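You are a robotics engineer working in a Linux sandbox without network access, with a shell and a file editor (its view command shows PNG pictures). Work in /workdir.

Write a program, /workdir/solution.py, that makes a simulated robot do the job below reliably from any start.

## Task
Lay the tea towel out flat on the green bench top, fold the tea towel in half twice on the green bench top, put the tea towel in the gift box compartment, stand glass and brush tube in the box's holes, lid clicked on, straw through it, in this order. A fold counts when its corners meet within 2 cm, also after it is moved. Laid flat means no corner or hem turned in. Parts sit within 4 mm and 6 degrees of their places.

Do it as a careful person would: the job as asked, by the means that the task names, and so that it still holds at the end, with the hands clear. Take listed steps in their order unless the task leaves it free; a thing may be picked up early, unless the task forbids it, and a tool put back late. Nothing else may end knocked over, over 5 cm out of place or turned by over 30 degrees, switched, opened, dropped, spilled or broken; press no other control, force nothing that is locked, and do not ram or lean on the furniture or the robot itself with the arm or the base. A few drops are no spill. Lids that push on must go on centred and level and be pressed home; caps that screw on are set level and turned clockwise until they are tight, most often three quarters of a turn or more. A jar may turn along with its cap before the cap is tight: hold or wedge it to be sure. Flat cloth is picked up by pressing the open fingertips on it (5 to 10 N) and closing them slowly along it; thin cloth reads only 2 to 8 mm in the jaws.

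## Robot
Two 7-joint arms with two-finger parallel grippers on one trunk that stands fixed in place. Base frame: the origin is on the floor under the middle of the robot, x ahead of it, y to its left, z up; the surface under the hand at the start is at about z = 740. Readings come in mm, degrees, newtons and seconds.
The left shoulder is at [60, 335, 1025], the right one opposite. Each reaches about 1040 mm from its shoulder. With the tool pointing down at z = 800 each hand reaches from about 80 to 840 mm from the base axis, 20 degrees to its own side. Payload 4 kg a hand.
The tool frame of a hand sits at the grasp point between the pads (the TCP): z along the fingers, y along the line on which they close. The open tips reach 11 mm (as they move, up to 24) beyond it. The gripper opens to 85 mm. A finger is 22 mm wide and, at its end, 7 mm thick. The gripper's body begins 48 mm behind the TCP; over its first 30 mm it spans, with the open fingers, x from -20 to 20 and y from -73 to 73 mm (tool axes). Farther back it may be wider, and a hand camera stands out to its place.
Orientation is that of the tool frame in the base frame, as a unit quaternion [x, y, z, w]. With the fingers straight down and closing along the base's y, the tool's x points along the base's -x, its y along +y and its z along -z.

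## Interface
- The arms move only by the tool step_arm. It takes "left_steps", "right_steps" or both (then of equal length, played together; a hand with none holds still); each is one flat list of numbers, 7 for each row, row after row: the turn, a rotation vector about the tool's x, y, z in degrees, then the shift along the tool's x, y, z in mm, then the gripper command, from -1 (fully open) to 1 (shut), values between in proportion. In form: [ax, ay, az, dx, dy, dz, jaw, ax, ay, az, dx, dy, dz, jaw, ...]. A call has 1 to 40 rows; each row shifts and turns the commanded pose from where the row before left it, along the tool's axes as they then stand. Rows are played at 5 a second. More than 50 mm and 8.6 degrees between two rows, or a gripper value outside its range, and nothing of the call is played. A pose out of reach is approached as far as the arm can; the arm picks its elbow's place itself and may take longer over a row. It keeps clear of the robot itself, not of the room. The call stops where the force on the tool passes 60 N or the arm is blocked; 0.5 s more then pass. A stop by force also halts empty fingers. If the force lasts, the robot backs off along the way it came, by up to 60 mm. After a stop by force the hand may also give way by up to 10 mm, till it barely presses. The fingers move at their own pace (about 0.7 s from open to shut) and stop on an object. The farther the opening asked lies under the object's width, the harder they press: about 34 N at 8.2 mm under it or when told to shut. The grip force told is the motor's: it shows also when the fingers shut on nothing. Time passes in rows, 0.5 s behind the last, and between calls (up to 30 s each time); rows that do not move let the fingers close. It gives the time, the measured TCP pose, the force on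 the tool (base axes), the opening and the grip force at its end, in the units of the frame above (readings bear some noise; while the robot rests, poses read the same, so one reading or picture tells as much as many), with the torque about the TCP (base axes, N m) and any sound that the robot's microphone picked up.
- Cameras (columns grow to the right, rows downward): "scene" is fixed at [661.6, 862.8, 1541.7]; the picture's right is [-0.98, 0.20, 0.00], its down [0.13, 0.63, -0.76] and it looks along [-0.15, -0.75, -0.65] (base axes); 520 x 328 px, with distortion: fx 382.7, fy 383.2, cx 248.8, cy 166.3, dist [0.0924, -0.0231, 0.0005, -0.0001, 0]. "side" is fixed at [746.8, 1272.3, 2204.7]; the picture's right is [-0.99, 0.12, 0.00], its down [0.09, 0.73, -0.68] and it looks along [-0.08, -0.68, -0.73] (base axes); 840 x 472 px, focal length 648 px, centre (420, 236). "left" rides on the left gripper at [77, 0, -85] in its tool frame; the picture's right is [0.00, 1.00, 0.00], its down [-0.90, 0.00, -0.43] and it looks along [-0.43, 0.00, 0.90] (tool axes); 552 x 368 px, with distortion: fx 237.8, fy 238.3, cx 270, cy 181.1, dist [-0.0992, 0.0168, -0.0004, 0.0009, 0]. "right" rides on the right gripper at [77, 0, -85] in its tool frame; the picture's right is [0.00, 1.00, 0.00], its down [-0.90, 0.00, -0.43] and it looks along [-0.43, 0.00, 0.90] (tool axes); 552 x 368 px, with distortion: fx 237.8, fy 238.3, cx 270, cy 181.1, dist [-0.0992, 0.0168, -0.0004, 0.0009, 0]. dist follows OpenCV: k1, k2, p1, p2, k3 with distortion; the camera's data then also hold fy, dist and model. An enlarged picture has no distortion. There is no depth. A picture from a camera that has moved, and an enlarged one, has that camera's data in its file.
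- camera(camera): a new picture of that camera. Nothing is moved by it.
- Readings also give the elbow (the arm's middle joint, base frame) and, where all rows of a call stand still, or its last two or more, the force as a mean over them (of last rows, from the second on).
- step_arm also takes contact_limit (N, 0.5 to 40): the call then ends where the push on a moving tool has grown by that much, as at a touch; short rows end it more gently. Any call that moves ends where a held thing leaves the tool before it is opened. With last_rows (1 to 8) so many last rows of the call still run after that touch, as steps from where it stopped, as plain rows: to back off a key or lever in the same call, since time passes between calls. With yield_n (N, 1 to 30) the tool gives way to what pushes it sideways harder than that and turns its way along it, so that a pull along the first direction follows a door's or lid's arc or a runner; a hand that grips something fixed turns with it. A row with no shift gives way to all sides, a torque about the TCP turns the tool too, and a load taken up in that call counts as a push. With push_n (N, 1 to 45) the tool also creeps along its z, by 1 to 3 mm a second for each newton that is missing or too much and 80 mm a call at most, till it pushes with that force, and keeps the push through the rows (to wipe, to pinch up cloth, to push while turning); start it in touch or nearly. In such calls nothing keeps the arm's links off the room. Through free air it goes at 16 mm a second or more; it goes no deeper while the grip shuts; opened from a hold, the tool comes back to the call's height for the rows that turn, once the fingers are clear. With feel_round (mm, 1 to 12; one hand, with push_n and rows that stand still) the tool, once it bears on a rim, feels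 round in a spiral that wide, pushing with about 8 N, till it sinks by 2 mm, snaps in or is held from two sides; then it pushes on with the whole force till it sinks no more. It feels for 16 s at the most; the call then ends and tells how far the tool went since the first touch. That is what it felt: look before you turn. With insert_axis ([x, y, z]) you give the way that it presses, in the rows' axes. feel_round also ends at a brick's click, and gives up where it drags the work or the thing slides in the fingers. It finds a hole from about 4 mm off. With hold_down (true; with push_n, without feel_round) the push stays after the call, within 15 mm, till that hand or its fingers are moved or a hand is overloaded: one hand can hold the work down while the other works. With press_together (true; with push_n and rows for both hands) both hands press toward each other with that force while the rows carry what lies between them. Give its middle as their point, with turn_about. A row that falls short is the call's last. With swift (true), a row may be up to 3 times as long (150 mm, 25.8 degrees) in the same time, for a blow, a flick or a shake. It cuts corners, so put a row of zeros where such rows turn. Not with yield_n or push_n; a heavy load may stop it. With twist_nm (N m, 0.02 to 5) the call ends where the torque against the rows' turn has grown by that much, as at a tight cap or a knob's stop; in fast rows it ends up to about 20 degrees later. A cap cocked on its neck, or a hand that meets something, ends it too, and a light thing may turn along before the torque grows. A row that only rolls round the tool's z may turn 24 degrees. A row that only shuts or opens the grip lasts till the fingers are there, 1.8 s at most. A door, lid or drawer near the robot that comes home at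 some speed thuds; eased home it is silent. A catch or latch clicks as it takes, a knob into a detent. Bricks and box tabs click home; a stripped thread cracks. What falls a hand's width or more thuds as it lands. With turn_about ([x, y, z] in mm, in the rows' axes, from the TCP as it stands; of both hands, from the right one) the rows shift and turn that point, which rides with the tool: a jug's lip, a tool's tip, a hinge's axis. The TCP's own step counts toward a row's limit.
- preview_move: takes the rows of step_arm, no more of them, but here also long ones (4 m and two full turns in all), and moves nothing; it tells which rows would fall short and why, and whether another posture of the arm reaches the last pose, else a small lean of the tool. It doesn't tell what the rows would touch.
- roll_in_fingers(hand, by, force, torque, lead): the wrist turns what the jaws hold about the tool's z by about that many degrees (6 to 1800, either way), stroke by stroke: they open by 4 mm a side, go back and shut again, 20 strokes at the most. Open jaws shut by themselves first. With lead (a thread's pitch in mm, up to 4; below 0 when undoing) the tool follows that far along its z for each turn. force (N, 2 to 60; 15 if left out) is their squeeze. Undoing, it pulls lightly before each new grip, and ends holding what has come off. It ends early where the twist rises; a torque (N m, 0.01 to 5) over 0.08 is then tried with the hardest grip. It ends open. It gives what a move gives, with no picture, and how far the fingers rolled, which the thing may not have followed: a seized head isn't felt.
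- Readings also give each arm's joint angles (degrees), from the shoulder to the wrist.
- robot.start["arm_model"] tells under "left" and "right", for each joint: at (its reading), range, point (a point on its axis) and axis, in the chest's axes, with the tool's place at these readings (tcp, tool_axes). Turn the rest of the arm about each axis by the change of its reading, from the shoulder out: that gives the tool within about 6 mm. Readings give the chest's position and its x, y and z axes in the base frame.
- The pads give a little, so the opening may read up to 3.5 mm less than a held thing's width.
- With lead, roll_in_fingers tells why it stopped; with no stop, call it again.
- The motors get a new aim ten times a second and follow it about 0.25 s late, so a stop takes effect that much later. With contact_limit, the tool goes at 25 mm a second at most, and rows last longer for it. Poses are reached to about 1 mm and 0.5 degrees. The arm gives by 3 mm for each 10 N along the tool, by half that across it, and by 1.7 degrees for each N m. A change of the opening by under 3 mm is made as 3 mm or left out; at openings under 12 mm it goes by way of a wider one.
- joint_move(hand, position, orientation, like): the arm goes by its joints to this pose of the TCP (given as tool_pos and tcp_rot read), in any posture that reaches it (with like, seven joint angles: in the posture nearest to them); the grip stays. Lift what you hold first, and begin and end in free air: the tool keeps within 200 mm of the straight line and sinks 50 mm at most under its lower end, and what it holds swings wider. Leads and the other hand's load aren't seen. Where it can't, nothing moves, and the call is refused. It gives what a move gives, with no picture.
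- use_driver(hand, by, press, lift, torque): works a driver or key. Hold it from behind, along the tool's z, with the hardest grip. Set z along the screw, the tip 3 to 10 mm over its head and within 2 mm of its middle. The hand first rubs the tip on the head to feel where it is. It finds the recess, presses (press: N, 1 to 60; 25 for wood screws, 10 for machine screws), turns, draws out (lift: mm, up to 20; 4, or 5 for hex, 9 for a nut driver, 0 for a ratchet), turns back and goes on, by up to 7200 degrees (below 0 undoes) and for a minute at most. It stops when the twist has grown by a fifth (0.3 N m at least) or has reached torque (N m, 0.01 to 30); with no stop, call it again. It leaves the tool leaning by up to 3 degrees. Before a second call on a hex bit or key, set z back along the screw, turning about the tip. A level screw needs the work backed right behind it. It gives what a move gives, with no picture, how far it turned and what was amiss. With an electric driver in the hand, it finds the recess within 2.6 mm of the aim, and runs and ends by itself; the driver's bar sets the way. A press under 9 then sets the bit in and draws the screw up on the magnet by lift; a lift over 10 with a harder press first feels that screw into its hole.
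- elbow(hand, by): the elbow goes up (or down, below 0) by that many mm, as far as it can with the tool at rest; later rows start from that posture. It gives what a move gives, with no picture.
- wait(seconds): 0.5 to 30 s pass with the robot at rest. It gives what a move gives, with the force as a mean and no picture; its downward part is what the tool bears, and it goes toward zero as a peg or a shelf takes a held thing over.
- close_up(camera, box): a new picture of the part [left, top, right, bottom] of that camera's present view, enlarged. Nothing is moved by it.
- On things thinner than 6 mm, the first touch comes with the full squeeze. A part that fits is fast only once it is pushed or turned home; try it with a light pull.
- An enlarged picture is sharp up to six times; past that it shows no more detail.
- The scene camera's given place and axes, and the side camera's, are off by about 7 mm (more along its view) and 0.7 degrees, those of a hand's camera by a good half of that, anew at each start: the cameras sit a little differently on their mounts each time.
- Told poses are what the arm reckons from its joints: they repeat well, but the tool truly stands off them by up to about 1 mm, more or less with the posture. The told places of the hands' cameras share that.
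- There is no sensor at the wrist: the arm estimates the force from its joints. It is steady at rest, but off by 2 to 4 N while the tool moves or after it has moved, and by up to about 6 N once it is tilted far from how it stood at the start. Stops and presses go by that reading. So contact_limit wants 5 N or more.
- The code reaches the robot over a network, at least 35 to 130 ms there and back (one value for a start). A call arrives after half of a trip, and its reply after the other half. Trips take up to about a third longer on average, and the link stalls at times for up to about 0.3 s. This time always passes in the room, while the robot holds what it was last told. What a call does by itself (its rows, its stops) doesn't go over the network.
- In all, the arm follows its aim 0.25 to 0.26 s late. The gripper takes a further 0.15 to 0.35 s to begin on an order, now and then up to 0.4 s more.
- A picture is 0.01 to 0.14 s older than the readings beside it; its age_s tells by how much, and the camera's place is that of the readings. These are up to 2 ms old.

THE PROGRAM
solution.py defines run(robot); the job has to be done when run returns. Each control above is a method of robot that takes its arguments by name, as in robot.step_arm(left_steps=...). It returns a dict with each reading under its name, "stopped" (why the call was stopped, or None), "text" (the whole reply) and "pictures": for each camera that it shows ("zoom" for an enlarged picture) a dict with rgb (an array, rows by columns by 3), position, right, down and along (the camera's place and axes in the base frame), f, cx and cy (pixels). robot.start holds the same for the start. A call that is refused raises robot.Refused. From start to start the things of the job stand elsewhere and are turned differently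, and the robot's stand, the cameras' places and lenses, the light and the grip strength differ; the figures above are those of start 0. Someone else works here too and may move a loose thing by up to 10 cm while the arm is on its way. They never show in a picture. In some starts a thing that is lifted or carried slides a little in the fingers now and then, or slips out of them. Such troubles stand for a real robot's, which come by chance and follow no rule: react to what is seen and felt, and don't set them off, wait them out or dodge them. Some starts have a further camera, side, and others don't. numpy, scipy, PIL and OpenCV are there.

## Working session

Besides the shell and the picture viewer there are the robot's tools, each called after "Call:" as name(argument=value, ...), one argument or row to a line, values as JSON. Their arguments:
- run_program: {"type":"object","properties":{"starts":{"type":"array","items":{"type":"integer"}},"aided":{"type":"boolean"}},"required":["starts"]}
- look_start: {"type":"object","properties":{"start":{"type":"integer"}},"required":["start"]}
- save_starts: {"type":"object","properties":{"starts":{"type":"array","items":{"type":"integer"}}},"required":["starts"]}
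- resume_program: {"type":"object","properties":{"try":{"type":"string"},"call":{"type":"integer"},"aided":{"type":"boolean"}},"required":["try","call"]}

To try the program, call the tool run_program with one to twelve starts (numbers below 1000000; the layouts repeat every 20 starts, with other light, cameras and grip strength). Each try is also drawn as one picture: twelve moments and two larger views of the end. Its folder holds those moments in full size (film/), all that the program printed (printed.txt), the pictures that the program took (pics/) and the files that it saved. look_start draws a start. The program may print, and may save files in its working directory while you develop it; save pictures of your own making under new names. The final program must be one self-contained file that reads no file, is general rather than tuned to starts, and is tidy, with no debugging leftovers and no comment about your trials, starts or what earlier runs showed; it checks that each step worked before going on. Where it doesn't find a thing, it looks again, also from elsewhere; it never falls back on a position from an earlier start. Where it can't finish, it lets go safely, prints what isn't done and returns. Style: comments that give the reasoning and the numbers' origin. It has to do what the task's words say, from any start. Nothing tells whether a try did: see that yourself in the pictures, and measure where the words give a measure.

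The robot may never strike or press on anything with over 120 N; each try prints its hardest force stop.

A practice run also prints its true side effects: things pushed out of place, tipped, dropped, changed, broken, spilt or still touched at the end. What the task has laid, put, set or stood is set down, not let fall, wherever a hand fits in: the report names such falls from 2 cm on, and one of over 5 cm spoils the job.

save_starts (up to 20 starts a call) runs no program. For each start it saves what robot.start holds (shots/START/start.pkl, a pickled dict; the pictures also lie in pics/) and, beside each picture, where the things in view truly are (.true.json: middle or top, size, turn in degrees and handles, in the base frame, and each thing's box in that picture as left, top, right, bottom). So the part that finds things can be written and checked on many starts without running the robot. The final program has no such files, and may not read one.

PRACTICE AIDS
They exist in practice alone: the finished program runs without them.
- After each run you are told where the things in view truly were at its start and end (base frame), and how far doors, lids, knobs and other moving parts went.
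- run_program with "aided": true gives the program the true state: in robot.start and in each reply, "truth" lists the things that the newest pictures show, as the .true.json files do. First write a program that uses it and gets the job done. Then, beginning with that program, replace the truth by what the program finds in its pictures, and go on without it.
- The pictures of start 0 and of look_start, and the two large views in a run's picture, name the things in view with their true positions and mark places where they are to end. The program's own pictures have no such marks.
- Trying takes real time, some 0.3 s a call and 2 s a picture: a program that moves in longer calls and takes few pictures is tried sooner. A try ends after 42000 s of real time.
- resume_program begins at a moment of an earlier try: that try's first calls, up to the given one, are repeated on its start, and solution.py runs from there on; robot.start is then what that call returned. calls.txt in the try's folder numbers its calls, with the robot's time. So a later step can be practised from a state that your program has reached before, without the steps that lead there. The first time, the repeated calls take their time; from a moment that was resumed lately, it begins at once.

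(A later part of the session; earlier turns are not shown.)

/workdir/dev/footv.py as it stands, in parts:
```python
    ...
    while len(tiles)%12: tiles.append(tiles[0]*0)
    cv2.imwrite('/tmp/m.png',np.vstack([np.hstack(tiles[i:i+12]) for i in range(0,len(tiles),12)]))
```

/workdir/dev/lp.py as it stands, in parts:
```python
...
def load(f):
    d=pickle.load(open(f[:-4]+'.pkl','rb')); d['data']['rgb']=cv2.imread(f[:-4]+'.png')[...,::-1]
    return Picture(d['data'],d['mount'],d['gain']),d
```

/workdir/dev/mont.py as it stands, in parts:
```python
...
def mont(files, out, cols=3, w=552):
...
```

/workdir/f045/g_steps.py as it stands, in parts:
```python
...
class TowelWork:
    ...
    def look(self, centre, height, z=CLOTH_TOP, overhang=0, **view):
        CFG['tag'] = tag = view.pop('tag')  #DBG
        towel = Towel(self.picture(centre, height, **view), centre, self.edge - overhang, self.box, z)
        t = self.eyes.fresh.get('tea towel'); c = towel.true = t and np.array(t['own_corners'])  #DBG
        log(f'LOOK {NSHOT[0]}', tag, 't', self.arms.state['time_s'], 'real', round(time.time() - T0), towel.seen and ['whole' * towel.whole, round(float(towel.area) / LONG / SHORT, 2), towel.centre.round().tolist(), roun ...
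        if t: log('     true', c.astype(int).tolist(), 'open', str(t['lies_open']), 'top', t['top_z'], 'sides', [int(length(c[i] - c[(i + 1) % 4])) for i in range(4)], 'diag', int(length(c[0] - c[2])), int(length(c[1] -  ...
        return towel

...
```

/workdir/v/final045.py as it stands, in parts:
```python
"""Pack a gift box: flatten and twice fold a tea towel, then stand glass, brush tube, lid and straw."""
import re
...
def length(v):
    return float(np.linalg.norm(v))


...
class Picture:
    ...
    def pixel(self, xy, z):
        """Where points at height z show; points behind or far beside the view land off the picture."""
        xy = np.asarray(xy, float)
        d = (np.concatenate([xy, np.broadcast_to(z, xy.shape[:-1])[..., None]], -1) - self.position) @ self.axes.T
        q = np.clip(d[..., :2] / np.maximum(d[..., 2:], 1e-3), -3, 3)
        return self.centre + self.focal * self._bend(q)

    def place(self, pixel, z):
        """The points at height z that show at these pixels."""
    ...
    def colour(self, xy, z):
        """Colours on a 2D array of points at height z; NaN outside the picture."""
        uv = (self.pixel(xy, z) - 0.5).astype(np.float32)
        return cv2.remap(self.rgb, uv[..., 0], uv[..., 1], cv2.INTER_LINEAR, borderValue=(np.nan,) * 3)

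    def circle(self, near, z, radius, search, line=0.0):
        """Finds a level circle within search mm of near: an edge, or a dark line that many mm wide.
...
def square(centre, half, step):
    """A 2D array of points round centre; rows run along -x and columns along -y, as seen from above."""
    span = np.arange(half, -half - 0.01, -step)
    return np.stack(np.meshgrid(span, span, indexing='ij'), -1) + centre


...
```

```bash
cd /workdir; cat f/d_eyes.py f/e_scene.py f/f_towel.py
```

```text
# ---------------------------------------------------------------- finding things
# Pictures are balanced so that the bench has this colour; the classes are then told by the ratios
# red/green and blue/green: bench 0.75 and 0.91, insert 1.2 and 0.74, lid 1.42 and 0.68, tray 0.68 and 1.55.

BENCH_COLOUR = np.array([78., 104., 95.])


def ratios(rgb):
    green = np.maximum(rgb[..., 1], 1)
    return rgb[..., 0] / green, rgb[..., 2] / green, green


def is_green(rgb):
    r, b, g = ratios(rgb)
    return (r < 0.86) & (b < 1.15) & (g > 25)


def is_white(rgb):
    r, b, g = ratios(rgb)
    return (abs(r - 1) < 0.12) & (abs(b - 1) < 0.13) & (g > 95)


def is_brown(rgb):
    r, b, g = ratios(rgb)
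    return (r > 1.08) & (r < 1.33) & (b < 0.85) & (g > 55)


def is_orange(rgb):
    r, b, g = ratios(rgb)
    return (r > 1.28) & (b < 0.82) & (g > 35)


def is_blue(rgb):
    r, b, g = ratios(rgb)
    return (b > 1.25) & (r < 0.85) & (g > 25)


def is_dark(rgb):
    return np.nan_to_num(rgb.max(-1), nan=255) < 55


def is_dark_line(rgb):
    grey = np.nan_to_num(rgb.mean(-1), nan=80)
    return np.tanh(cv2.morphologyEx(grey, cv2.MORPH_BLACKHAT, np.ones((9, 9))) / 25)


def square(centre, half, step):
    """A 2D array of points round centre; rows run along -x and columns along -y, as seen from above."""
    span = np.arange(half, -half - 0.01, -step)
    return np.stack(np.meshgrid(span, span, indexing='ij'), -1) + centre


def blobs(mask, grid):
    """The points of each connected patch, the largest first."""
    _, labels, stats, _ = cv2.connectedComponentsWithStats(mask.astype(np.uint8))
    return [grid[labels == i] for i in 1 + np.argsort(-stats[1:, cv2.CC_STAT_AREA])[:8]]


def rectangle(points):
    """Centre, long axis, length and width of the smallest rectangle round the points."""
    centre, (a, b), angle = cv2.minAreaRect(points.astype(np.float32))
    return np.array(centre), toward(angle if a >= b else angle + 90), max(a, b), min(a, b)


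def gap(points, corners):
    """How far each point lies outside the rectangle with these corners."""
    centre, axis, long, wide = rectangle(corners)
    return np.linalg.norm(np.maximum(abs((points - centre) @ np.c_[axis, left_of(axis)]) - [long / 2, wide / 2], 0), axis=1)


# A round feature: its height and radius (as triangulated from the hand cameras), the width of its
# line if it shows as one, its colour class, the radii between which that class holds and fails, and
# the share of its edge that must show. That is low for the glass, whose rim is faint before dark
# things, and for the lid, whose colour is close to the insert's.
Round = namedtuple('Round', 'name z radius line colour holds fails share')
BIG_HOLE = Round("the glass's hole", 770, 29.5, 0, is_brown, (31, 34), (0, 18), 0.5)
SMALL_HOLE = Round("the tube's hole", 770, 11.5, 0, is_brown, (13, 20), (0, 10), 0.5)
GLASS = Round('the glass', 857, 25.45, 1.8, is_dark_line, (24.6, 26), (20, 23), 0.33)
TUBE = Round('the brush tube', 857, 10.5, 0, is_white, (0, 9), (13, 18), 0.62)
LID = Round('the lid', 762, 27.5, 0, is_orange, (8, 25), (30, 35), 0.3)
STRAW = Round('the straw', 900, 3.15, 0, is_dark, (0, 2.4), (3.4, 6), 0.75)

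Sight = namedtuple('Sight', 'xy z pixels share')


def find_round(picture, thing, near, search, z=None, share=None):
    """Looks for a round feature within search mm of near, first by its colours and then by its edge.
    Gives its centre at the expected height, and the height that its apparent size tells; or None.
    For other views than from close above, another share than the feature's own may be asked for."""
    z = thing.z if z is None else z
    step = float(np.clip(thing.radius / 8, 0.4, 0.6 if thing.line else 1.5))
    outer = max(thing.holds[1], thing.fails[1])
    grid = square(near, search + outer, step)
    radii = np.linalg.norm(square(0, step * np.ceil(outer / step), step), axis=-1)
    holds, fails = [(radii >= low) & (radii <= high) for low, high in (thing.holds, thing.fails)]
    match = cv2.filter2D(thing.colour(picture.colour(grid, z)).astype(np.float32), -1,
                         holds / holds.sum() - fails / fails.sum(), borderType=cv2.BORDER_CONSTANT)
    match[np.linalg.norm(grid - near, axis=-1) > search] = 0
    for _ in range(3):
        guess = grid.reshape(-1, 2)[match.argmax()]
        if match.max() < 0.15:
            break
        centre, seen, radius, points = picture.circle(guess, z, thing.radius, min(5, thing.radius * 0.6), thing.line)
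        if CFG.get('verbose'): log('    round', thing.name, 'match', round(float(match.max()), 2), guess, centre, 'seen', round(seen, 2), 'r', round(radius, 2))  #DBG
        if seen >= (share or thing.share) and abs(radius - thing.radius) < 0.6 + 0.03 * thing.radius:
            above = picture.position[2]
            return Sight(centre, above - (above - z) * thing.radius / radius, picture.pixel(points, z), seen)
        match[np.linalg.norm(grid - guess, axis=-1) < 6] = 0
    return None


class Eyes:
    """The hand cameras, with their mounts and colour balance as learnt."""

    def __init__(self, arms):
        self.arms = arms
        self.mount = {hand: np.zeros(6) for hand in HANDS}
        self.gain = {hand: np.ones(3) for hand in HANDS}
        self.truth = {}  #DBG

    def _picture(self, hand, reply):
        data = next(iter(reply['pictures'].values()))
        rgb = data['rgb'][::3, ::3].astype(float)
        bench = rgb[is_green(rgb * self.gain[hand]) & (rgb[..., 1] > 45)]
        if len(bench) > rgb[..., 0].size / 10:
            self.gain[hand] = BENCH_COLOUR / np.median(bench, axis=0)
        NSHOT[0] += 1; self.truth.update({t['name']: t for t in reply.get('truth', [])}); self.fresh = {t['name']: t for t in reply.get('truth', [])}  #DBG
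        tag = CFG.pop('tag', ''); cv2.imwrite(f's{NSHOT[0]:02d}_{tag}.png', data['rgb'][..., ::-1])  #DBG
        pickle.dump(dict(data={k: v for k, v in data.items() if k != 'rgb'}, mount=self.mount[hand], gain=self.gain[hand], truth=self.fresh, hand=hand, aim=self.arms.aim, t=self.arms.state['time_s']), open(f's{NSHOT[0]:02d}_{tag}.pkl', 'wb'))  #DBG
        return Picture(data, self.mount[hand], self.gain[hand])

    def wide(self, hand='left'):
        return self._picture(hand, self.arms.robot.camera(camera=hand))

    def ahead(self, hand='left'):
        """An enlarged picture of the part of the view that lies clear of the fingers."""
        return self._picture(hand, self.arms.robot.close_up(camera=hand, box=[85, 0, 465, 226]))

    def close(self, xy, z, half, hand='left'):
        """An enlarged picture that shows about half mm all round a point."""
        rotation = self.arms.rotation(hand)
        c, s = toward(CAMERA_TILT)
        axes = rotation.apply([[0, 1, 0], [-c, 0, -s], [-s, 0, c]])
        x, y, depth = axes @ (np.array([*xy, z]) - self.arms.position(hand) - rotation.apply(CAMERA))
        scale = 238 / max(depth, 30)  # the focal length in pixels, near enough to frame the picture
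        size = int(np.clip(half * scale, 46, 183))
        u, v = int(np.clip(276 + x * scale, size, 551 - size)), int(np.clip(184 + y * scale, size, 367 - size))
        return self._picture(hand, self.arms.robot.close_up(camera=hand, box=[u - size, v - size, u + size, v + size]))

    def calibrate(self, hand, tray):
        """A camera sits up to 8 mm off its told place. Three views of the parts in the tray, from
        different sides and heights, agree only with the true mount."""
        things, sights = (LID, TUBE, GLASS), []
        for yaw, height in ((90, 1090), (170, 1120), (250, 1075)):
            self.arms.move(**{hand: view_aim(tray + [20, 0], height, yaw if hand == 'left' else -yaw, tilt=14)})
            CFG['tag'] = 'calib'  #DBG
            picture = self.close(tray, 810, 175, hand)
            bare = {key: value for key, value in picture.data.items() if key != 'rgb'}
            sights += [(k, bare, sight) for k, thing in enumerate(things)
                       if (sight := find_round(picture, thing, tray, 160, share=0.5))]

        # The mount's roll only turns each picture about the tray, which these views hardly tell; it is left at 0.
        def misses(p):
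            return [np.linalg.norm(Picture(bare, np.r_[p[:5], 0]).place(sight.pixels, things[k].z) - p[5 + 2 * k:7 + 2 * k], axis=1)
                    - things[k].radius for k, bare, sight in sights]

        first = {k: sight.xy for k, _, sight in sights}
        while len(sights) >= 6:
            # The priors are the stated spreads (4 mm, 0.4 degrees) against 0.5 mm for an edge point.
            fit = least_squares(lambda p: np.concatenate([p[:3] / 4, p[3:5] / 0.4, *misses(p)]),
                                np.r_[np.zeros(5), np.ravel([first.get(k, tray) for k in range(3)])], loss='soft_l1', f_scale=0.6)
            errors = [np.sqrt(np.mean(miss ** 2)) for miss in misses(fit.x)]
            log('calib', hand, fit.x[:5].round(2).tolist(), len(sights), 'worst', round(max(errors), 2), [(fit.x[5 + 2 * k:7 + 2 * k] - self.truth[n]['centre'][:2]).round(1).tolist() for k, n in enumerate(('dark gift lid', 'green brush tube', 'gift glass')) if n in self.truth])  #DBG
            if max(errors) < 0.8:
                self.mount[hand] = np.r_[fit.x[:5], 0]
                return True
            del sights[np.argmax(errors)]  # such as one that the picture's border cut
        return False


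# ---------------------------------------------------------------- box and tray

# big and small are the holes; axis points from the insert into the compartment.
Box = namedtuple('Box', 'big small axis insert compartment corners')
Tray = namedtuple('Tray', 'centre axis corners')
BOX_RIM = BENCH + 40
PARKED = [400, -430, 1080, -150, 0, 0, 85]  # the right hand, out of the left one's way and view
LOOKOUTS = ((520, 80), (480, -100), (600, 200))


def corners_of(centre, axis, long, wide):
    return np.array([centre + a * long / 2 * axis + b * wide / 2 * left_of(axis) for a in (-1, 1) for b in (-1, 1)])


def box_in(eyes, picture, hand):
    """The box, told by its brown insert (280 x 70) and the two holes in it, 80 mm apart; or None."""
    grid = square(np.array([560., 50.]), 480, 2)
    for points in blobs(is_brown(picture.colour(grid, BIG_HOLE.z)), grid):
        middle, along, long, wide = rectangle(points)
        if not (200 < long < 320 and 45 < wide < 110):
            continue
        CFG['tag'] = 'insert'  #DBG
        closer = eyes.close(middle, BIG_HOLE.z, 165, hand)
        big = find_round(closer, BIG_HOLE, middle, 130)
        small = big and find_round(closer, SMALL_HOLE, big.xy + 80 * np.sign((middle - big.xy) @ along) * along, 20)
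        if small:
            along = unit(small.xy - big.xy)
            insert = small.xy + 15.5 * along
            sides = [picture.colour(square(insert + 100 * sign * left_of(along), 30, 3), BENCH + 10) for sign in (1, -1)]
            axis = left_of(along) * (1 if is_white(sides[0]).mean() > is_white(sides[1]).mean() else -1)
            # The box is 300 x 290; its middle lies 109 mm and the compartment's 145 mm from the holes' line.
            return Box(big.xy, small.xy, axis, insert, insert + 145 * axis, corners_of(insert + 109 * axis, axis, 300, 290))
    return None


def tray_in(picture):
    """The blue tray (280 x 95), its axis pointing away from the lid's end, else to the right; or None."""
    grid = square(np.array([500., 0.]), 400, 2)
    blue = cv2.morphologyEx(is_blue(picture.colour(grid, BENCH + 10)).astype(np.uint8), cv2.MORPH_CLOSE, np.ones((9, 9)))
    for points in blobs(blue, grid):
        centre, axis, long, wide = rectangle(points)
        if 240 < long < 330 and 75 < wide < 130:
            lid = [is_orange(picture.colour(square(centre + s * 100 * axis, 20, 2), LID.z)).mean() for s in (1, -1)]
            axis = axis * (np.sign(lid[1] - lid[0]) if max(lid) > 0.3 else -np.sign(axis[1]))
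            return Tray(centre, axis, corners_of(centre, axis, 280, 95))
    return None


def survey(arms, eyes, hand='left'):
    """Finds box and tray from high above, from further places if need be."""
    box = tray = None
    for place in LOOKOUTS:
        arms.unwind(hand)
        arms.move(**{'right': PARKED, hand: view_aim(place, 1280, 165 if hand == 'left' else -195)})
        CFG['tag'] = 'survey'  #DBG
        picture = eyes.wide(hand)
        box, tray = box or box_in(eyes, picture, hand), tray or tray_in(picture)
        if box and tray:
            log('survey box', box.compartment, heading(box.axis), 'tray', tray.centre, heading(tray.axis), 'true', [(eyes.truth[n].get('top') or eyes.truth[n]['centre'])[:2] + [eyes.truth[n]['yaw']] for n in ('gift box compartment', 'narrow parts tray') if n in eyes.truth])  #DBG
            return box, tray
    raise Failed('the %s was not found' % ('tray' if box else 'gift box'))


# ---------------------------------------------------------------- seeing the towel
# The towel is white with red stripes, a double one along each long hem and a single one along each
# short hem. Its size is as measured when it lies flat.

LONG, SHORT = 435., 290.
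CLOTH_TOP = BENCH + 3


def is_cloth(rgb):
    return (ratios(rgb)[0] > 0.87) & (rgb[..., 0] > 85)


def is_red(rgb):
    r, b, _ = ratios(rgb)
    return (r > 1.4) & (b > 0.8)


def bench_edge(picture):
    """The x of the bench's near edge to the left of the robot, where dark floor turns into green; or None."""
    grid = square(np.array([270., 660.]), 130, 0.5)[::-1]
    colours = picture.colour(grid, BENCH)
    green = is_green(colours) & (colours[..., 1] > 0.75 * BENCH_COLOUR[1])
    floor = ~green & (colours[..., 0] < 90)
    steps = cv2.blur(green.astype(np.float32), (1, 21), anchor=(0, 0)) * cv2.blur(floor.astype(np.float32), (1, 21), anchor=(0, 20))
    found = grid[steps.argmax(0), 0, 0][steps.max(0) > 0.7]
    return float(np.median(found)) if len(found) > 60 else None


class Towel:
    """The towel as one picture shows it: the bright patch with the most red in it, laid on a grid."""
    STEP = 1.5

    def __init__(self, picture, centre, nearest_x, box=None, z=CLOTH_TOP):
        self.eye, self.grid = picture.position, square(np.asarray(centre, float), 390, self.STEP)
        colours = picture.colour(self.grid, z)
        bright = (is_cloth(colours) & (self.grid[..., 0] > nearest_x)).astype(np.uint8)
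        if box:  # as white as the towel: blot out its foot and its rim
            both = np.vstack([box.corners, picture.place(picture.pixel(box.corners, BOX_RIM), z)])
            hull = cv2.convexHull(np.int32(self._index(both)[:, ::-1]))
            cv2.polylines(cv2.fillConvexPoly(bright, hull, 0), [hull], True, 0, 12)
        bright = cv2.morphologyEx(bright, cv2.MORPH_CLOSE, np.ones((3, 3)))
        count, labels = cv2.connectedComponents(bright)
        reds = np.bincount(labels[is_red(colours)], minlength=count + 1)[1:]
        self.seen = reds.max() * self.STEP ** 2 > 300
        if not self.seen:
            return
        border = max(cv2.findContours((labels == 1 + reds.argmax()).astype(np.uint8), cv2.RETR_EXTERNAL,
                                      cv2.CHAIN_APPROX_NONE)[0], key=len)
        self.cloth = cv2.fillPoly(np.zeros_like(bright), [border], 1) > 0
        self.white = self.cloth & (colours[..., 1] > 0.72 * np.nanmedian(colours[self.cloth][:, 1])) & (ratios(colours)[0] < 1.15)
        self.red = self.cloth & is_red(colours)
        self.outline = self.grid[border[:, 0, 1], border[:, 0, 0]]
        self.whole = not np.isnan(colours[cv2.dilate(self.cloth.astype(np.uint8), np.ones((7, 7))) > 0]).any()
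        self.area = self.cloth.sum() * self.STEP ** 2
        self.centre, self.axis, self.long, self.wide = rectangle(self.outline)

    def _index(self, points):
        return np.round((self.grid[0, 0] - points) / self.STEP).astype(int)

    def _cloth_round(self, point, radius):
        points = self.grid[self.cloth]
        return points[np.linalg.norm(points - point, axis=1) < radius]

    def farthest(self, way):
        return self.outline[np.argmax(self.outline @ way)]

    def tongue(self, allowed):
        """The allowed point of the outline that is most likely a free corner: a sharp one, and best
        one at which the stripes cross."""
        disc = np.linalg.norm(square(0, 60, self.STEP), axis=-1) < 60
        share = cv2.filter2D(self.cloth.astype(np.float32), -1, disc / disc.sum(), borderType=cv2.BORDER_CONSTANT)
        blunt, tips = share[tuple(self._index(self.outline).T)] + ~allowed(self.outline), []
        for _ in range(6):
            tip = self.outline[blunt.argmin()]
            tips.append((blunt.min() - 0.1 * (330 < self.corner_patch(tip) < 650), *tip))
            blunt[np.linalg.norm(self.outline - tip, axis=1) < 40] = 2
        self.tips = tips  #DBG
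        return np.array(min(tips)[1:])

    def pointing(self, tip):
        return unit(tip - self._cloth_round(tip, 60).mean(0))

    def corners(self, along):
        """For a rectangular outline whose length lies about along: the corners at its rear end, right and
        left, then those at its front end, left and right."""
        axis = self.axis * np.sign(self.axis @ along)
        return np.array([self.farthest(a * axis + b * left_of(axis)) for a, b in ((-1, -1), (-1, 1), (1, 1), (1, -1))])

    def measures(self):
        """When it lies open with its length along y: its right, near, left and far sides, and by how much
        the diagonal from its far right corner is longer than the other one."""
        corners = self.corners(np.array([0., 1.]))
        return (np.linalg.norm(corners - np.roll(corners, -1, axis=0), axis=1),
                length(corners[0] - corners[2]) - length(corners[1] - corners[3]))

    def frame(self, along):
        """The corners of the rectangle round it, in the same order."""
        return corners_of(self.centre, self.axis * np.sign(self.axis @ along), self.long, self.wide)[[0, 1, 3, 2]]

    def jut(self, middle, out, aside):
        """When it lies open round middle: how far the corner toward out (along its length) and aside seems
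        to stand out beyond its two hems, summed over both."""
        a, b = (self.outline - middle) @ out, (self.outline - middle) @ aside
        return (a + b).max() - a[(a > 150) & (abs(b) < 90)].mean() - b[(b > 90) & (abs(a - 110) < 50)].mean()

    def bluntest_corner(self):
        """When it lies open: the most cloth (square mm) that shows within 10 mm of a corner's tip, along its diagonal."""
        depths = self.grid[self.cloth] @ toward(heading(self.axis) + np.arange(45, 360, 90)).T
        return (depths > depths.max(0) - 10).sum(0).max() * self.STEP ** 2

    def middle_y(self, x):
        """When it lies folded along x: the y of its middle line near this x."""
        return self.grid[self.cloth & (abs(self.grid[..., 0] - x) < 15)][:, 1].mean()

    def stripes_slant(self, angle):
        """From -1 to 1: how far the stripes, which cross at right angles, are turned to the left of a heading."""
        along_x, along_y = np.gradient(cv2.GaussianBlur(self.red.astype(np.float32), (0, 0), 1.2))
        return np.average(np.sin(4 * (np.arctan2(along_y, along_x) - np.radians(angle))), weights=np.hypot(along_x, along_y))

    def corner_patch(self, corner):
        """The area of the white patch that the stripes cut off at a corner. It shrinks if the corner is
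        turned in, and it is lost if the stripes do not cross there."""
        _, _, stats, middles = cv2.connectedComponentsWithStats(self.white.astype(np.uint8), connectivity=4)
        areas = stats[:, cv2.CC_STAT_AREA] * self.STEP ** 2
        near = np.linalg.norm(middles[:, ::-1] - self._index(corner), axis=1) * self.STEP < 22
        return float(max(areas[near & (areas < 900)], default=0))
```

```bash
cd /workdir; ls runs | tail -20; ls runs/045* 
```

```text
044_start808
044_start809
044_start810
044_start814
044_start815
044_start816
044_start817
044_start819
045_start900
045_start902
045_start905
045_start906
045_start907
045_start909
045_start910
045_start911
045_start912
045_start913
045_start916
045_start918
runs/045_start900:
calls.txt
film
film.png
mount.npy
pics
printed.txt
solution.py

runs/045_start902:
calls.txt
film
film.png
mount.npy
pics
printed.txt
solution.py

runs/045_start905:
calls.txt
film
film.png
mount.npy
pics
printed.txt
solution.py

runs/045_start906:
calls.txt
film
film.png
mount.npy
pics
printed.txt
solution.py

runs/045_start907:
calls.txt
film
film.png
mount.npy
pics
printed.txt
solution.py

runs/045_start909:
calls.txt
film
film.png
mount.npy
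pics
printed.txt
solution.py

runs/045_start910:
calls.txt
film
film.png
mount.npy
pics
printed.txt
solution.py

runs/045_start911:
calls.txt
film
film.png
mount.npy
pics
printed.txt
solution.py

runs/045_start912:
calls.txt
film
film.png
mount.npy
pics
printed.txt
solution.py

runs/045_start913:
calls.txt
film
film.png
mount.npy
pics
printed.txt
solution.py

runs/045_start916:
calls.txt
film
film.png
mount.npy
pics
printed.txt
solution.py

runs/045_start918:
calls.txt
film
film.png
mount.npy
pics
printed.txt
solution.py
```

```bash
cd /workdir; ls runs | sed 's/_start.*//' | uniq -c | tr '\n' ' '; echo; grep -l -E "SLIPPED|SET FAILED" runs/*/log.txt; echo; grep -H -E "SLIPPED|SET FAILED" runs/*/log.txt | cut -c1-220; echo; grep -H -E "left the tool" runs/04[0-5]*/calls.txt | cut -c1-220 | head -40
```

```text
      1 002       2 003      12 004       1 005      12 006      12 007       1 008      12 009      12 010      12 011       1 012       1 013       1 014       1 015       1 016       1 017       1 018       8 019       3 020       4 021      12 022      12 023       6 024       1 025       1 026      12 027      12 028      12 029       1 030       1 031       1 032       1 033       1 034       1 035       1 036       1 037      12 038      12 039       6 040       4 041       6 042      12 043      12 044      12 045 
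runs/039_start604/log.txt
runs/040_start602/log.txt
runs/042_start602/log.txt
runs/042_start604/log.txt
runs/043_start703/log.txt
runs/043_start708/log.txt

runs/039_start604/log.txt:  SET FAILED the straw did not go into its place [365.5, -115.1]
runs/040_start602/log.txt:  SET FAILED the brush tube did not go into its place [298.8, -92.0]
runs/042_start602/log.txt:  SLIPPED in lift
runs/042_start604/log.txt:  SET FAILED the glass did not go into its place [366.7, -45.5]
runs/043_start703/log.txt:  SET FAILED the lid was not found [290.9, -112.3]
runs/043_start703/log.txt:  SET FAILED the lid was not found [290.9, -112.8]
runs/043_start703/log.txt:  SET FAILED the lid was not found [290.2, -111.4]
runs/043_start708/log.txt:  SET FAILED the lid was not found [319.9, -128.8]
```

```bash
cd /workdir; grep -H -E "^(CLAMPED|HANG|LAID|BOX|FINAL|FOLD2)" runs/0[34]*/log.txt | sed 's/runs\///; s/\/log.txt//' | cut -c1-170 | awk -F: '{print}' | grep -E "LAID|BOX" | tail -90; tail -30 runs/045_start912/calls.txt | head -3; grep -n "" runs/045_start912/calls.txt | sed -n 1,6p
```

```text
039_start601:LAID w 4.4 ['max', 12, 'xy', 12, [[4, 5, 51], [2, 2, 50], [-4, -3, 53], [-2, -3, 48]]]
039_start601:BOX ['max', 16, 'xy', 14, [[2, 6, 7], [0, 6, 6], [-2, -4, 18], [0, -8, 9]]]
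039_start602:LAID w 4.0 ['max', 15, 'xy', 13, [[-3, 6, 50], [1, 0, 44], [0, 0, 47], [2, -6, 43]]]
039_start602:BOX ['max', 23, 'xy', 20, [[-8, 6, 7], [0, 0, 8], [0, 0, 11], [8, -6, 18]]]
039_start604:LAID w 4.3 ['max', 8, 'xy', 7, [[0, -2, 47], [-1, -4, 47], [1, 4, 51], [0, 2, 50]]]
039_start604:BOX ['max', 11, 'xy', 8, [[-1, -2, 9], [-4, -2, 5], [3, 2, 12], [1, 1, 10]]]
039_start606:LAID w 4.4 ['max', 5, 'xy', 5, [[-2, 0, 50], [0, 2, 46], [1, 1, 50], [0, -3, 48]]]
039_start606:BOX ['max', 10, 'xy', 7, [[-2, 1, 8], [-2, 3, 7], [2, -1, 15], [2, -3, 9]]]
039_start608:LAID w 5.1 ['max', 26, 'xy', 16, [[-4, 4, 50], [-2, 6, 51], [-4, -2, 49], [10, -6, 31]]]
039_start608:BOX ['max', 41, 'xy', 39, [[-10, 7, 15], [-6, 9, 16], [-6, 0, 15], [22, -17, 26]]]
039_start609:LAID w 4.3 ['max', 16, 'xy', 11, [[-5, -3, 54], [0, 1, 52], [0, 1, 46], [5, 2, 43]]]
039_start609:BOX ['max', 9, 'xy', 9, [[-5, -2, 11], [2, 0, 12], [-1, 2, 9], [4, 0, 9]]]
039_start610:LAID w 4.4 ['max', 14, 'xy', 9, [[-4, -3, 56], [0, 1, 56], [0, 2, 51], [4, -1, 45]]]
039_start610:BOX ['max', 13, 'xy', 11, [[-4, -4, 14], [3, 0, 13], [-3, 6, 8], [3, -2, 11]]]
039_start612:LAID w 4.4 ['max', 5, 'xy', 5, [[0, 0, 49], [3, 2, 48], [-2, 0, 49], [-1, -1, 49]]]
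039_start612:BOX ['max', 18, 'xy', 13, [[2, 0, 14], [7, 2, 17], [-6, 0, 5], [-3, -1, 9]]]
039_start613:LAID w 4.4 ['max', 25, 'xy', 14, [[-4, 2, 50], [-2, 0, 45], [2, 6, 51], [6, -8, 30]]]
039_start613:BOX ['max', 27, 'xy', 27, [[-6, 5, 9], [-6, 5, 5], [2, 6, 14], [10, -16, 8]]]
039_start614:LAID w 4.0 ['max', 11, 'xy', 9, [[0, 4, 51], [0, 4, 48], [0, -4, 47], [0, -4, 45]]]
039_start614:BOX ['max', 14, 'xy', 9, [[1, 4, 16], [2, 4, 7], [-1, -4, 7], [-2, -4, 5]]]
039_start617:LAID w 3.9 ['max', 18, 'xy', 11, [[0, 1, 47], [2, -7, 38], [0, 4, 52], [-2, 2, 52]]]
039_start617:BOX ['max', 10, 'xy', 4, [[0, -1, 7], [1, -2, 6], [1, 1, 16], [-1, 1, 9]]]
039_start619:LAID w 4.7 ['max', 19, 'xy', 13, [[0, 1, 42], [6, 2, 37], [-6, -4, 51], [0, 1, 47]]]
039_start619:BOX ['max', 15, 'xy', 15, [[-2, 1, 8], [8, 0, 8], [-8, -1, 9], [2, -1, 13]]]
043_start700:LAID w 4.4 ['max', 8, 'xy', 7, [[-2, -3, 48], [2, -1, 47], [-2, 2, 48], [2, 2, 44]]]
043_start700:BOX ['max', 13, 'xy', 11, [[-2, -3, 7], [4, -3, 11], [-4, 5, 5], [2, 2, 7]]]
043_start702:LAID w 4.4 ['max', 4, 'xy', 4, [[3, 0, 51], [0, -1, 52], [-1, 1, 52], [-1, 0, 52]]]
043_start702:BOX ['max', 13, 'xy', 12, [[6, 0, 11], [2, -1, 10], [-2, 1, 8], [-6, 0, 7]]]
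043_start703:LAID w 4.4 ['max', 14, 'xy', 9, [[-2, -2, 52], [-1, -2, 52], [-3, 1, 51], [6, 3, 42]]]
043_start703:BOX ['max', 15, 'xy', 15, [[0, -2, 9], [2, -3, 11], [-8, 3, 5], [6, 1, 7]]]
043_start705:LAID w 4.3 ['max', 8, 'xy', 7, [[2, 2, 53], [2, 2, 51], [-3, -3, 51], [0, -2, 46]]]
043_start705:BOX ['max', 14, 'xy', 7, [[3, 1, 18], [3, 0, 16], [-3, -1, 9], [-4, 0, 6]]]
043_start707:LAID w 4.3 ['max', 8, 'xy', 8, [[-2, 0, 49], [2, 0, 46], [-2, -3, 52], [3, 3, 51]]]
043_start707:BOX ['max', 13, 'xy', 11, [[-6, 0, 6], [2, 0, 10], [-2, -2, 12], [5, 2, 12]]]
043_start708:LAID w 4.4 ['max', 12, 'xy', 11, [[4, 5, 50], [1, 3, 49], [-3, -4, 52], [-1, -5, 46]]]
043_start708:BOX ['max', 14, 'xy', 14, [[2, 6, 7], [-1, 6, 5], [-2, -5, 12], [1, -8, 8]]]
043_start710:LAID w 4.3 ['max', 24, 'xy', 12, [[-1, 2, 56], [-3, 2, 55], [-2, 2, 54], [7, -6, 34]]]
043_start710:BOX ['max', 23, 'xy', 14, [[-2, 2, 23], [-3, 1, 21], [-3, 2, 21], [9, -6, 5]]]
043_start711:LAID w 4.4 ['max', 12, 'xy', 9, [[-1, 2, 49], [3, 4, 45], [-2, -4, 53], [1, -2, 51]]]
043_start711:BOX ['max', 11, 'xy', 11, [[-4, 4, 8], [4, 4, 11], [-2, -6, 13], [4, -2, 13]]]
043_start712:LAID w 4.4 ['max', 12, 'xy', 10, [[-1, -6, 46], [0, -1, 45], [0, 4, 53], [1, 2, 47]]]
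043_start712:BOX ['max', 7, 'xy', 7, [[-2, -4, 8], [-3, 0, 6], [1, 2, 10], [3, 2, 9]]]
043_start713:LAID w 4.3 ['max', 13, 'xy', 13, [[3, 2, 46], [4, 4, 44], [-2, -2, 48], [-5, -4, 47]]]
043_start713:BOX ['max', 17, 'xy', 15, [[2, 4, 6], [4, 7, 5], [-2, -4, 15], [-3, -6, 14]]]
043_start718:LAID w 4.4 ['max', 6, 'xy', 6, [[-2, -2, 48], [0, 0, 48], [0, -1, 49], [2, 2, 49]]]
043_start718:BOX ['max', 16, 'xy', 10, [[-5, 0, 5], [0, 1, 11], [1, -2, 13], [5, 2, 17]]]
266 562.6 s close_up
267 564.2 s step_arm
268 564.3 s close_up
1:1 5.2 s step_arm
2:2 5.3 s camera
3:3 5.5 s close_up
4:4 7.5 s step_arm
5:5 7.6 s camera
6:6 10.6 s step_arm
```

```bash
cd /workdir; for f in runs/039_*/log.txt runs/043_*/log.txt; do python3 - "$f" <<'E'
import sys,re,ast
L=open(sys.argv[1]).read().split('\n')
for i,l in enumerate(L):
    if l.startswith('BOX [') and 'in frame' in L[i+1]:
        b=ast.literal_eval(l[4:]); fr=ast.literal_eval(re.search(r'in frame (\[.*?\]\]) corner',L[i+1]).group(1))
        prev=[k for k in L[:i] if k.startswith('CLAMPED')][-1]; st=[k for k in L[:i] if k.startswith('STACK')][-1]; f2=[k for k in L[:i] if k.startswith('FOLD2')][-1]
        g=lambda s: re.search(r"'max', (\d+), 'xy', (\d+)",s).groups() if 'max' in s else None
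        print(sys.argv[1][5:17], 'f2',g(f2),'st',g(st),'cl',g(prev), 'box',b[1],b[3], sorted([[c[2],*f] for c,f in zip(b[4],fr)]), re.search(r'corner (\[.*?\])',L[i+1]).group(1))
E
done
```

```text
039_start601 f2 ('23', '12') st ('21', '10') cl ('10', '10') box 16 14 [[6, -5, 3], [7, -4, 6], [9, 7, -4], [18, 2, -5]] [-98.0, -78.0]
039_start602 f2 ('22', '17') st ('25', '18') cl ('14', '13') box 23 20 [[7, -9, 4], [8, 0, 0], [11, 0, 0], [18, 9, -5]] [-94.0, -78.0]
039_start604 f2 ('10', '5') st ('24', '9') cl ('10', '8') box 11 8 [[5, -3, -3], [9, 0, -2], [10, 1, 2], [12, 3, 3]] [-97.0, 73.0]
039_start606 f2 ('10', '7') st ('11', '6') cl ('5', '4') box 10 7 [[7, -2, 3], [8, -3, 1], [9, 2, -3], [15, 3, -1]] [-95.0, 80.0]
039_start608 f2 ('40', '29') st ('42', '29') cl ('26', '24') box 41 39 [[15, -12, -2], [15, -5, -4], [16, -10, 3], [26, 27, 3]] [-85.0, -73.0]
039_start609 f2 ('15', '15') st ('15', '13') cl ('13', '12') box 9 9 [[9, -2, 1], [9, 3, 2], [11, -3, -4], [12, 2, 1]] [-95.0, 84.0]
039_start610 f2 ('12', '12') st ('11', '11') cl ('13', '11') box 13 11 [[8, -6, 3], [11, 3, 1], [13, 3, 2], [14, 0, -6]] [-101.0, 75.0]
039_start612 f2 ('19', '11') st ('20', '9') cl ('6', '6') box 18 13 [[5, -6, -2], [9, -3, -2], [14, 2, 0], [17, 6, 4]] [-98.0, 78.0]
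039_start613 f2 ('25', '25') st ('27', '26') cl ('26', '22') box 27 27 [[5, -7, -1], [8, 19, -3], [9, -8, -2], [14, -3, 5]] [-98.0, 72.0]
039_start614 f2 ('14', '8') st ('26', '13') cl ('12', '11') box 14 9 [[5, -1, -4], [7, 0, -4], [7, 1, 4], [16, 0, 4]] [-102.0, 75.0]
039_start617 f2 ('15', '8') st ('16', '7') cl ('20', '16') box 10 4 [[6, 1, -1], [7, 0, -1], [9, -2, 1], [16, 0, 1]] [-96.0, 77.0]
039_start619 f2 ('16', '16') st ('17', '16') cl ('19', '16') box 15 15 [[8, -2, 0], [8, 6, 4], [9, -6, -4], [13, 2, 0]] [-92.0, 82.0]
043_start700 f2 ('8', '7') st ('14', '6') cl ('8', '6') box 13 11 [[5, -6, 1], [7, 1, -3], [7, 1, 3], [11, 5, 0]] [-90.0, 81.0]
043_start702 f2 ('8', '7') st ('9', '6') cl ('4', '4') box 13 12 [[7, -5, -1], [8, -3, 0], [10, 2, -1], [11, 6, 2]] [-97.0, -83.0]
043_start703 f2 ('16', '16') st ('17', '14') cl ('16', '14') box 15 15 [[5, -9, 0], [7, 6, 3], [9, 0, -2], [11, 3, -2]] [-92.0, 79.0]
043_start705 f2 ('10', '6') st ('21', '9') cl ('10', '8') box 14 7 [[6, -3, -2], [9, -2, -2], [16, 3, 2], [18, 2, 3]] [-98.0, 77.0]
043_start707 f2 ('8', '8') st ('8', '8') cl ('8', '7') box 13 11 [[6, -5, -3], [10, 2, 1], [12, -1, -3], [12, 4, 4]] [-96.0, 80.0]
043_start708 f2 ('12', '12') st ('13', '11') cl ('12', '11') box 14 14 [[5, -5, 4], [7, -3, 6], [8, 6, -5], [12, 2, -5]] [-98.0, -77.0]
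043_start710 f2 ('10', '6') st ('34', '17') cl ('26', '19') box 23 14 [[5, 10, 1], [21, -4, 0], [21, -3, -1], [23, -3, 0]] [-94.0, 77.0]
043_start711 f2 ('13', '13') st ('11', '11') cl ('13', '11') box 11 11 [[8, -5, 3], [11, 3, 4], [13, -2, -6], [13, 4, -1]] [-94.0, 82.0]
043_start712 f2 ('8', '8') st ('9', '9') cl ('11', '10') box 7 7 [[6, -3, 0], [8, -1, -4], [9, 3, 2], [10, 1, 2]] [-94.0, 77.0]
043_start713 f2 ('15', '12') st ('17', '10') cl ('11', '10') box 17 15 [[5, -3, 7], [6, -2, 4], [14, 2, -7], [15, 2, -5]] [-92.0, 84.0]
043_start718 f2 ('11', '6') st ('16', '5') cl ('6', '5') box 16 10 [[5, -5, -1], [11, 0, 1], [13, 1, -2], [17, 4, 3]] [-101.0, 75.0]
```

```bash
cd /workdir; cat dev/lj.py dev/lp.py dev/ed.py dev/mont.py; ls runs/043_start718 | tail -50 | tr '\n' ' '; sed -n 150,200p runs/045_start912/calls.txt | tr '\n' ';'
```

```text
import json,sys,glob,importlib.util
import numpy as np, cv2
exec(open(globals().get('SRC','/workdir/solution.py')).read())
np.set_printoptions(suppress=True,precision=1,linewidth=200)
def loadj(f,mount=np.zeros(6)):
    d=json.load(open(f[:-4]+'.json')); d['rgb']=cv2.imread(f)[...,::-1]
    gain=np.ones(3)
    for _ in range(2):
        rgb=d['rgb'][::3,::3].astype(float); b=rgb[is_green(rgb*gain)&(rgb[...,1]>45)]
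        if len(b)>rgb[...,0].size/10: gain=BENCH_COLOUR/np.median(b,axis=0)
    return Picture(d,mount,gain)
def centre_of(p): return p.place(np.array([p.data['rgb'].shape[1]/2,p.data['rgb'].shape[0]/2]),743.)
import os,pickle
def zooms(run): return sorted(glob.glob(run+'/pics/*_zoom.png'),key=lambda f:int(os.path.basename(f).split('_')[0]))
def mount_of(run):
    """the left camera's mount, by replaying calibrate on the recorded pictures"""
    if os.path.exists(run+'/mount.npy'): return np.load(run+'/mount.npy')
    tray=next(t for f in sorted(glob.glob(run+'/pics/*_left.png'))[1:] if (t:=tray_in(loadj(f))))
    fs=[f for f in zooms(run)[:8] if 1060<loadj(f).position[2]<1135][:3]; it=iter(fs)
    class A:
        def move(s,**k): pass
    e=Eyes(A()); e.close=lambda *a: loadj(next(it))
    assert e.calibrate('left',tray.centre); np.save(run+'/mount.npy',e.mount['left']); return e.mount['left']
import pickle,sys,glob
exec(''.join(open(f).read() for f in sorted(glob.glob('/workdir/f/[a-s]_*.py'))))
np.set_printoptions(suppress=True,precision=1,linewidth=200)
log=print
def load(f):
    d=pickle.load(open(f[:-4]+'.pkl','rb')); d['data']['rgb']=cv2.imread(f[:-4]+'.png')[...,::-1]
    return Picture(d['data'],d['mount'],d['gain']),d
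def sub(f,a,b,n=1):
    s=open(f).read(); assert s.count(a)>=1,(f,a[:60]); assert n!=1 or s.count(a)==1,(f,a[:60],s.count(a)); open(f,'w').write(s.replace(a,b))
def cut(f,a,b,new):
    s=open(f).read(); i=s.index(a); j=s.index(b,i) if b else len(s); open(f,'w').write(s[:i]+new+s[j:])
import sys, cv2, numpy as np, os
def mont(files, out, cols=3, w=552):
    ims=[]
    for f in files:
        im=cv2.imread(f) if isinstance(f,str) else f
        if im is None: continue
        im=cv2.resize(im,(w,int(im.shape[0]*w/im.shape[1])),interpolation=cv2.INTER_AREA if im.shape[1]>w else cv2.INTER_CUBIC)
        if isinstance(f,str): cv2.putText(im,os.path.basename(f)[:-4],(4,16),0,0.5,(0,255,255),1)
        ims.append(im)
    rows=[]
    for r in range(0,len(ims),cols):
        R=ims[r:r+cols]; h=max(i.shape[0] for i in R)
        R=[np.pad(i,((0,h-i.shape[0]),(0,0),(0,0))) for i in R]+[np.zeros((h,w,3),np.uint8)]*(cols-len(R))
        rows.append(np.hstack(R))
    cv2.imwrite(out,np.vstack(rows))
if __name__=='__main__':
    mont(sys.argv[4:],sys.argv[1],int(sys.argv[2]),int(sys.argv[3]))
s44_place.png s45_hand.pkl s45_hand.png s46_hand.pkl s46_hand.png s47_down.pkl s47_down.png s48_down.pkl s48_down.png s49_over.pkl s49_over.png s50_place.pkl s50_place.png s51_hand.pkl s51_hand.png s52_hand.pkl s52_hand.png s53_foot.pkl s53_foot.png s54_down.pkl s54_down.png s55_down.pkl s55_down.png s56_over.pkl s56_over.png s57_place.pkl s57_place.png s58_hand.pkl s58_hand.png s59_hand.pkl s59_hand.png s60_down.pkl s60_down.png s61_down.pkl s61_down.png s62_down.pkl s62_down.png s63_over.pkl s63_over.png s64_place.pkl s64_place.png s65_hand.pkl s65_hand.png s66_hand.pkl s66_hand.png s67_straw.pkl s67_straw.png s68_final.pkl s68_final.png solution.py 150 366.7 s step_arm;151 366.8 s close_up;152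 370.1 s step_arm;153 371.1 s step_arm;154 372.3 s step_arm;155 373.9 s step_arm;156 375.3 s step_arm;157 378.3 s step_arm;158 378.4 s close_up;159 381.5 s step_arm;160 382.5 s step_arm;161 383.7 s step_arm;162 385.3 s step_arm;163 386.7 s step_arm;164 389.7 s step_arm;165 389.8 s close_up;166 393.0 s step_arm;167 394.9 s step_arm;168 396.5 s step_arm;169 399.9 s step_arm;170 405.6 s step_arm;171 405.6 s close_up;172 407.5 s step_arm;173 409.3 s step_arm;174 411.3 s step_arm;175 413.3 s step_arm;176 416.9 s step_arm;177 417.1 s close_up;178 420.5 s step_arm;179 421.5 s step_arm;180 422.7 s step_arm;181 429.5 s step_arm;182 430.9 s step_arm;183 435.6 s step_arm;184 435.6 s close_up;185 437.9 s step_arm;186 438.9 s step_arm;187 440.1 s step_arm;188 441.9 s step_arm;189 443.3 s step_arm;190 445.5 s step_arm;191 445.6 s close_up;192 448.1 s step_arm;193 449.9 s step_arm;194 451.4 s step_arm;195 454.9 s step_arm;196 458.3 s step_arm;197 460.9 s step_arm;198 461.0 s camera;199 461.1 s close_up;200 463.6 s step_arm;
```

```bash
cd /workdir; ls runs/0{39,43}_*/s*_boxcorner.png | wc -l; python3 - <<'E'
import sys; sys.path.insert(0,'dev')
exec(open('dev/lp.py').read()); from mont import mont
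ims=[]
for f in sorted(glob.glob('runs/039_*/s*_boxcorner.png')+glob.glob('runs/043_*/s*_boxcorner.png')):
    p,d=load(f); t=d['truth'].get('tea towel')
    if not t: continue
    c=np.array(t['own_corners']); g=square(c[:,:2].mean(0),45,0.33); im=np.nan_to_num(p.colour(g,752.)).clip(0,255).astype(np.uint8)[...,::-1].copy()
    for k in c:
        q=p.place(p.pixel(k[:2],k[2]),752.); ij=np.round((g[0,0]-q)/0.33).astype(int); cv2.circle(im,(int(ij[1]),int(ij[0])),2,(255,0,0),-1)
    cv2.putText(im,f[14:17]+' %d z%d'%(max(length(a-b) for a in c for b in c),c[:,2].max()-740),(3,14),0,0.5,(0,0,0),1); ims.append(im)
mont(ims,'/tmp/m.png',6,273)
E
```

```text
23
```

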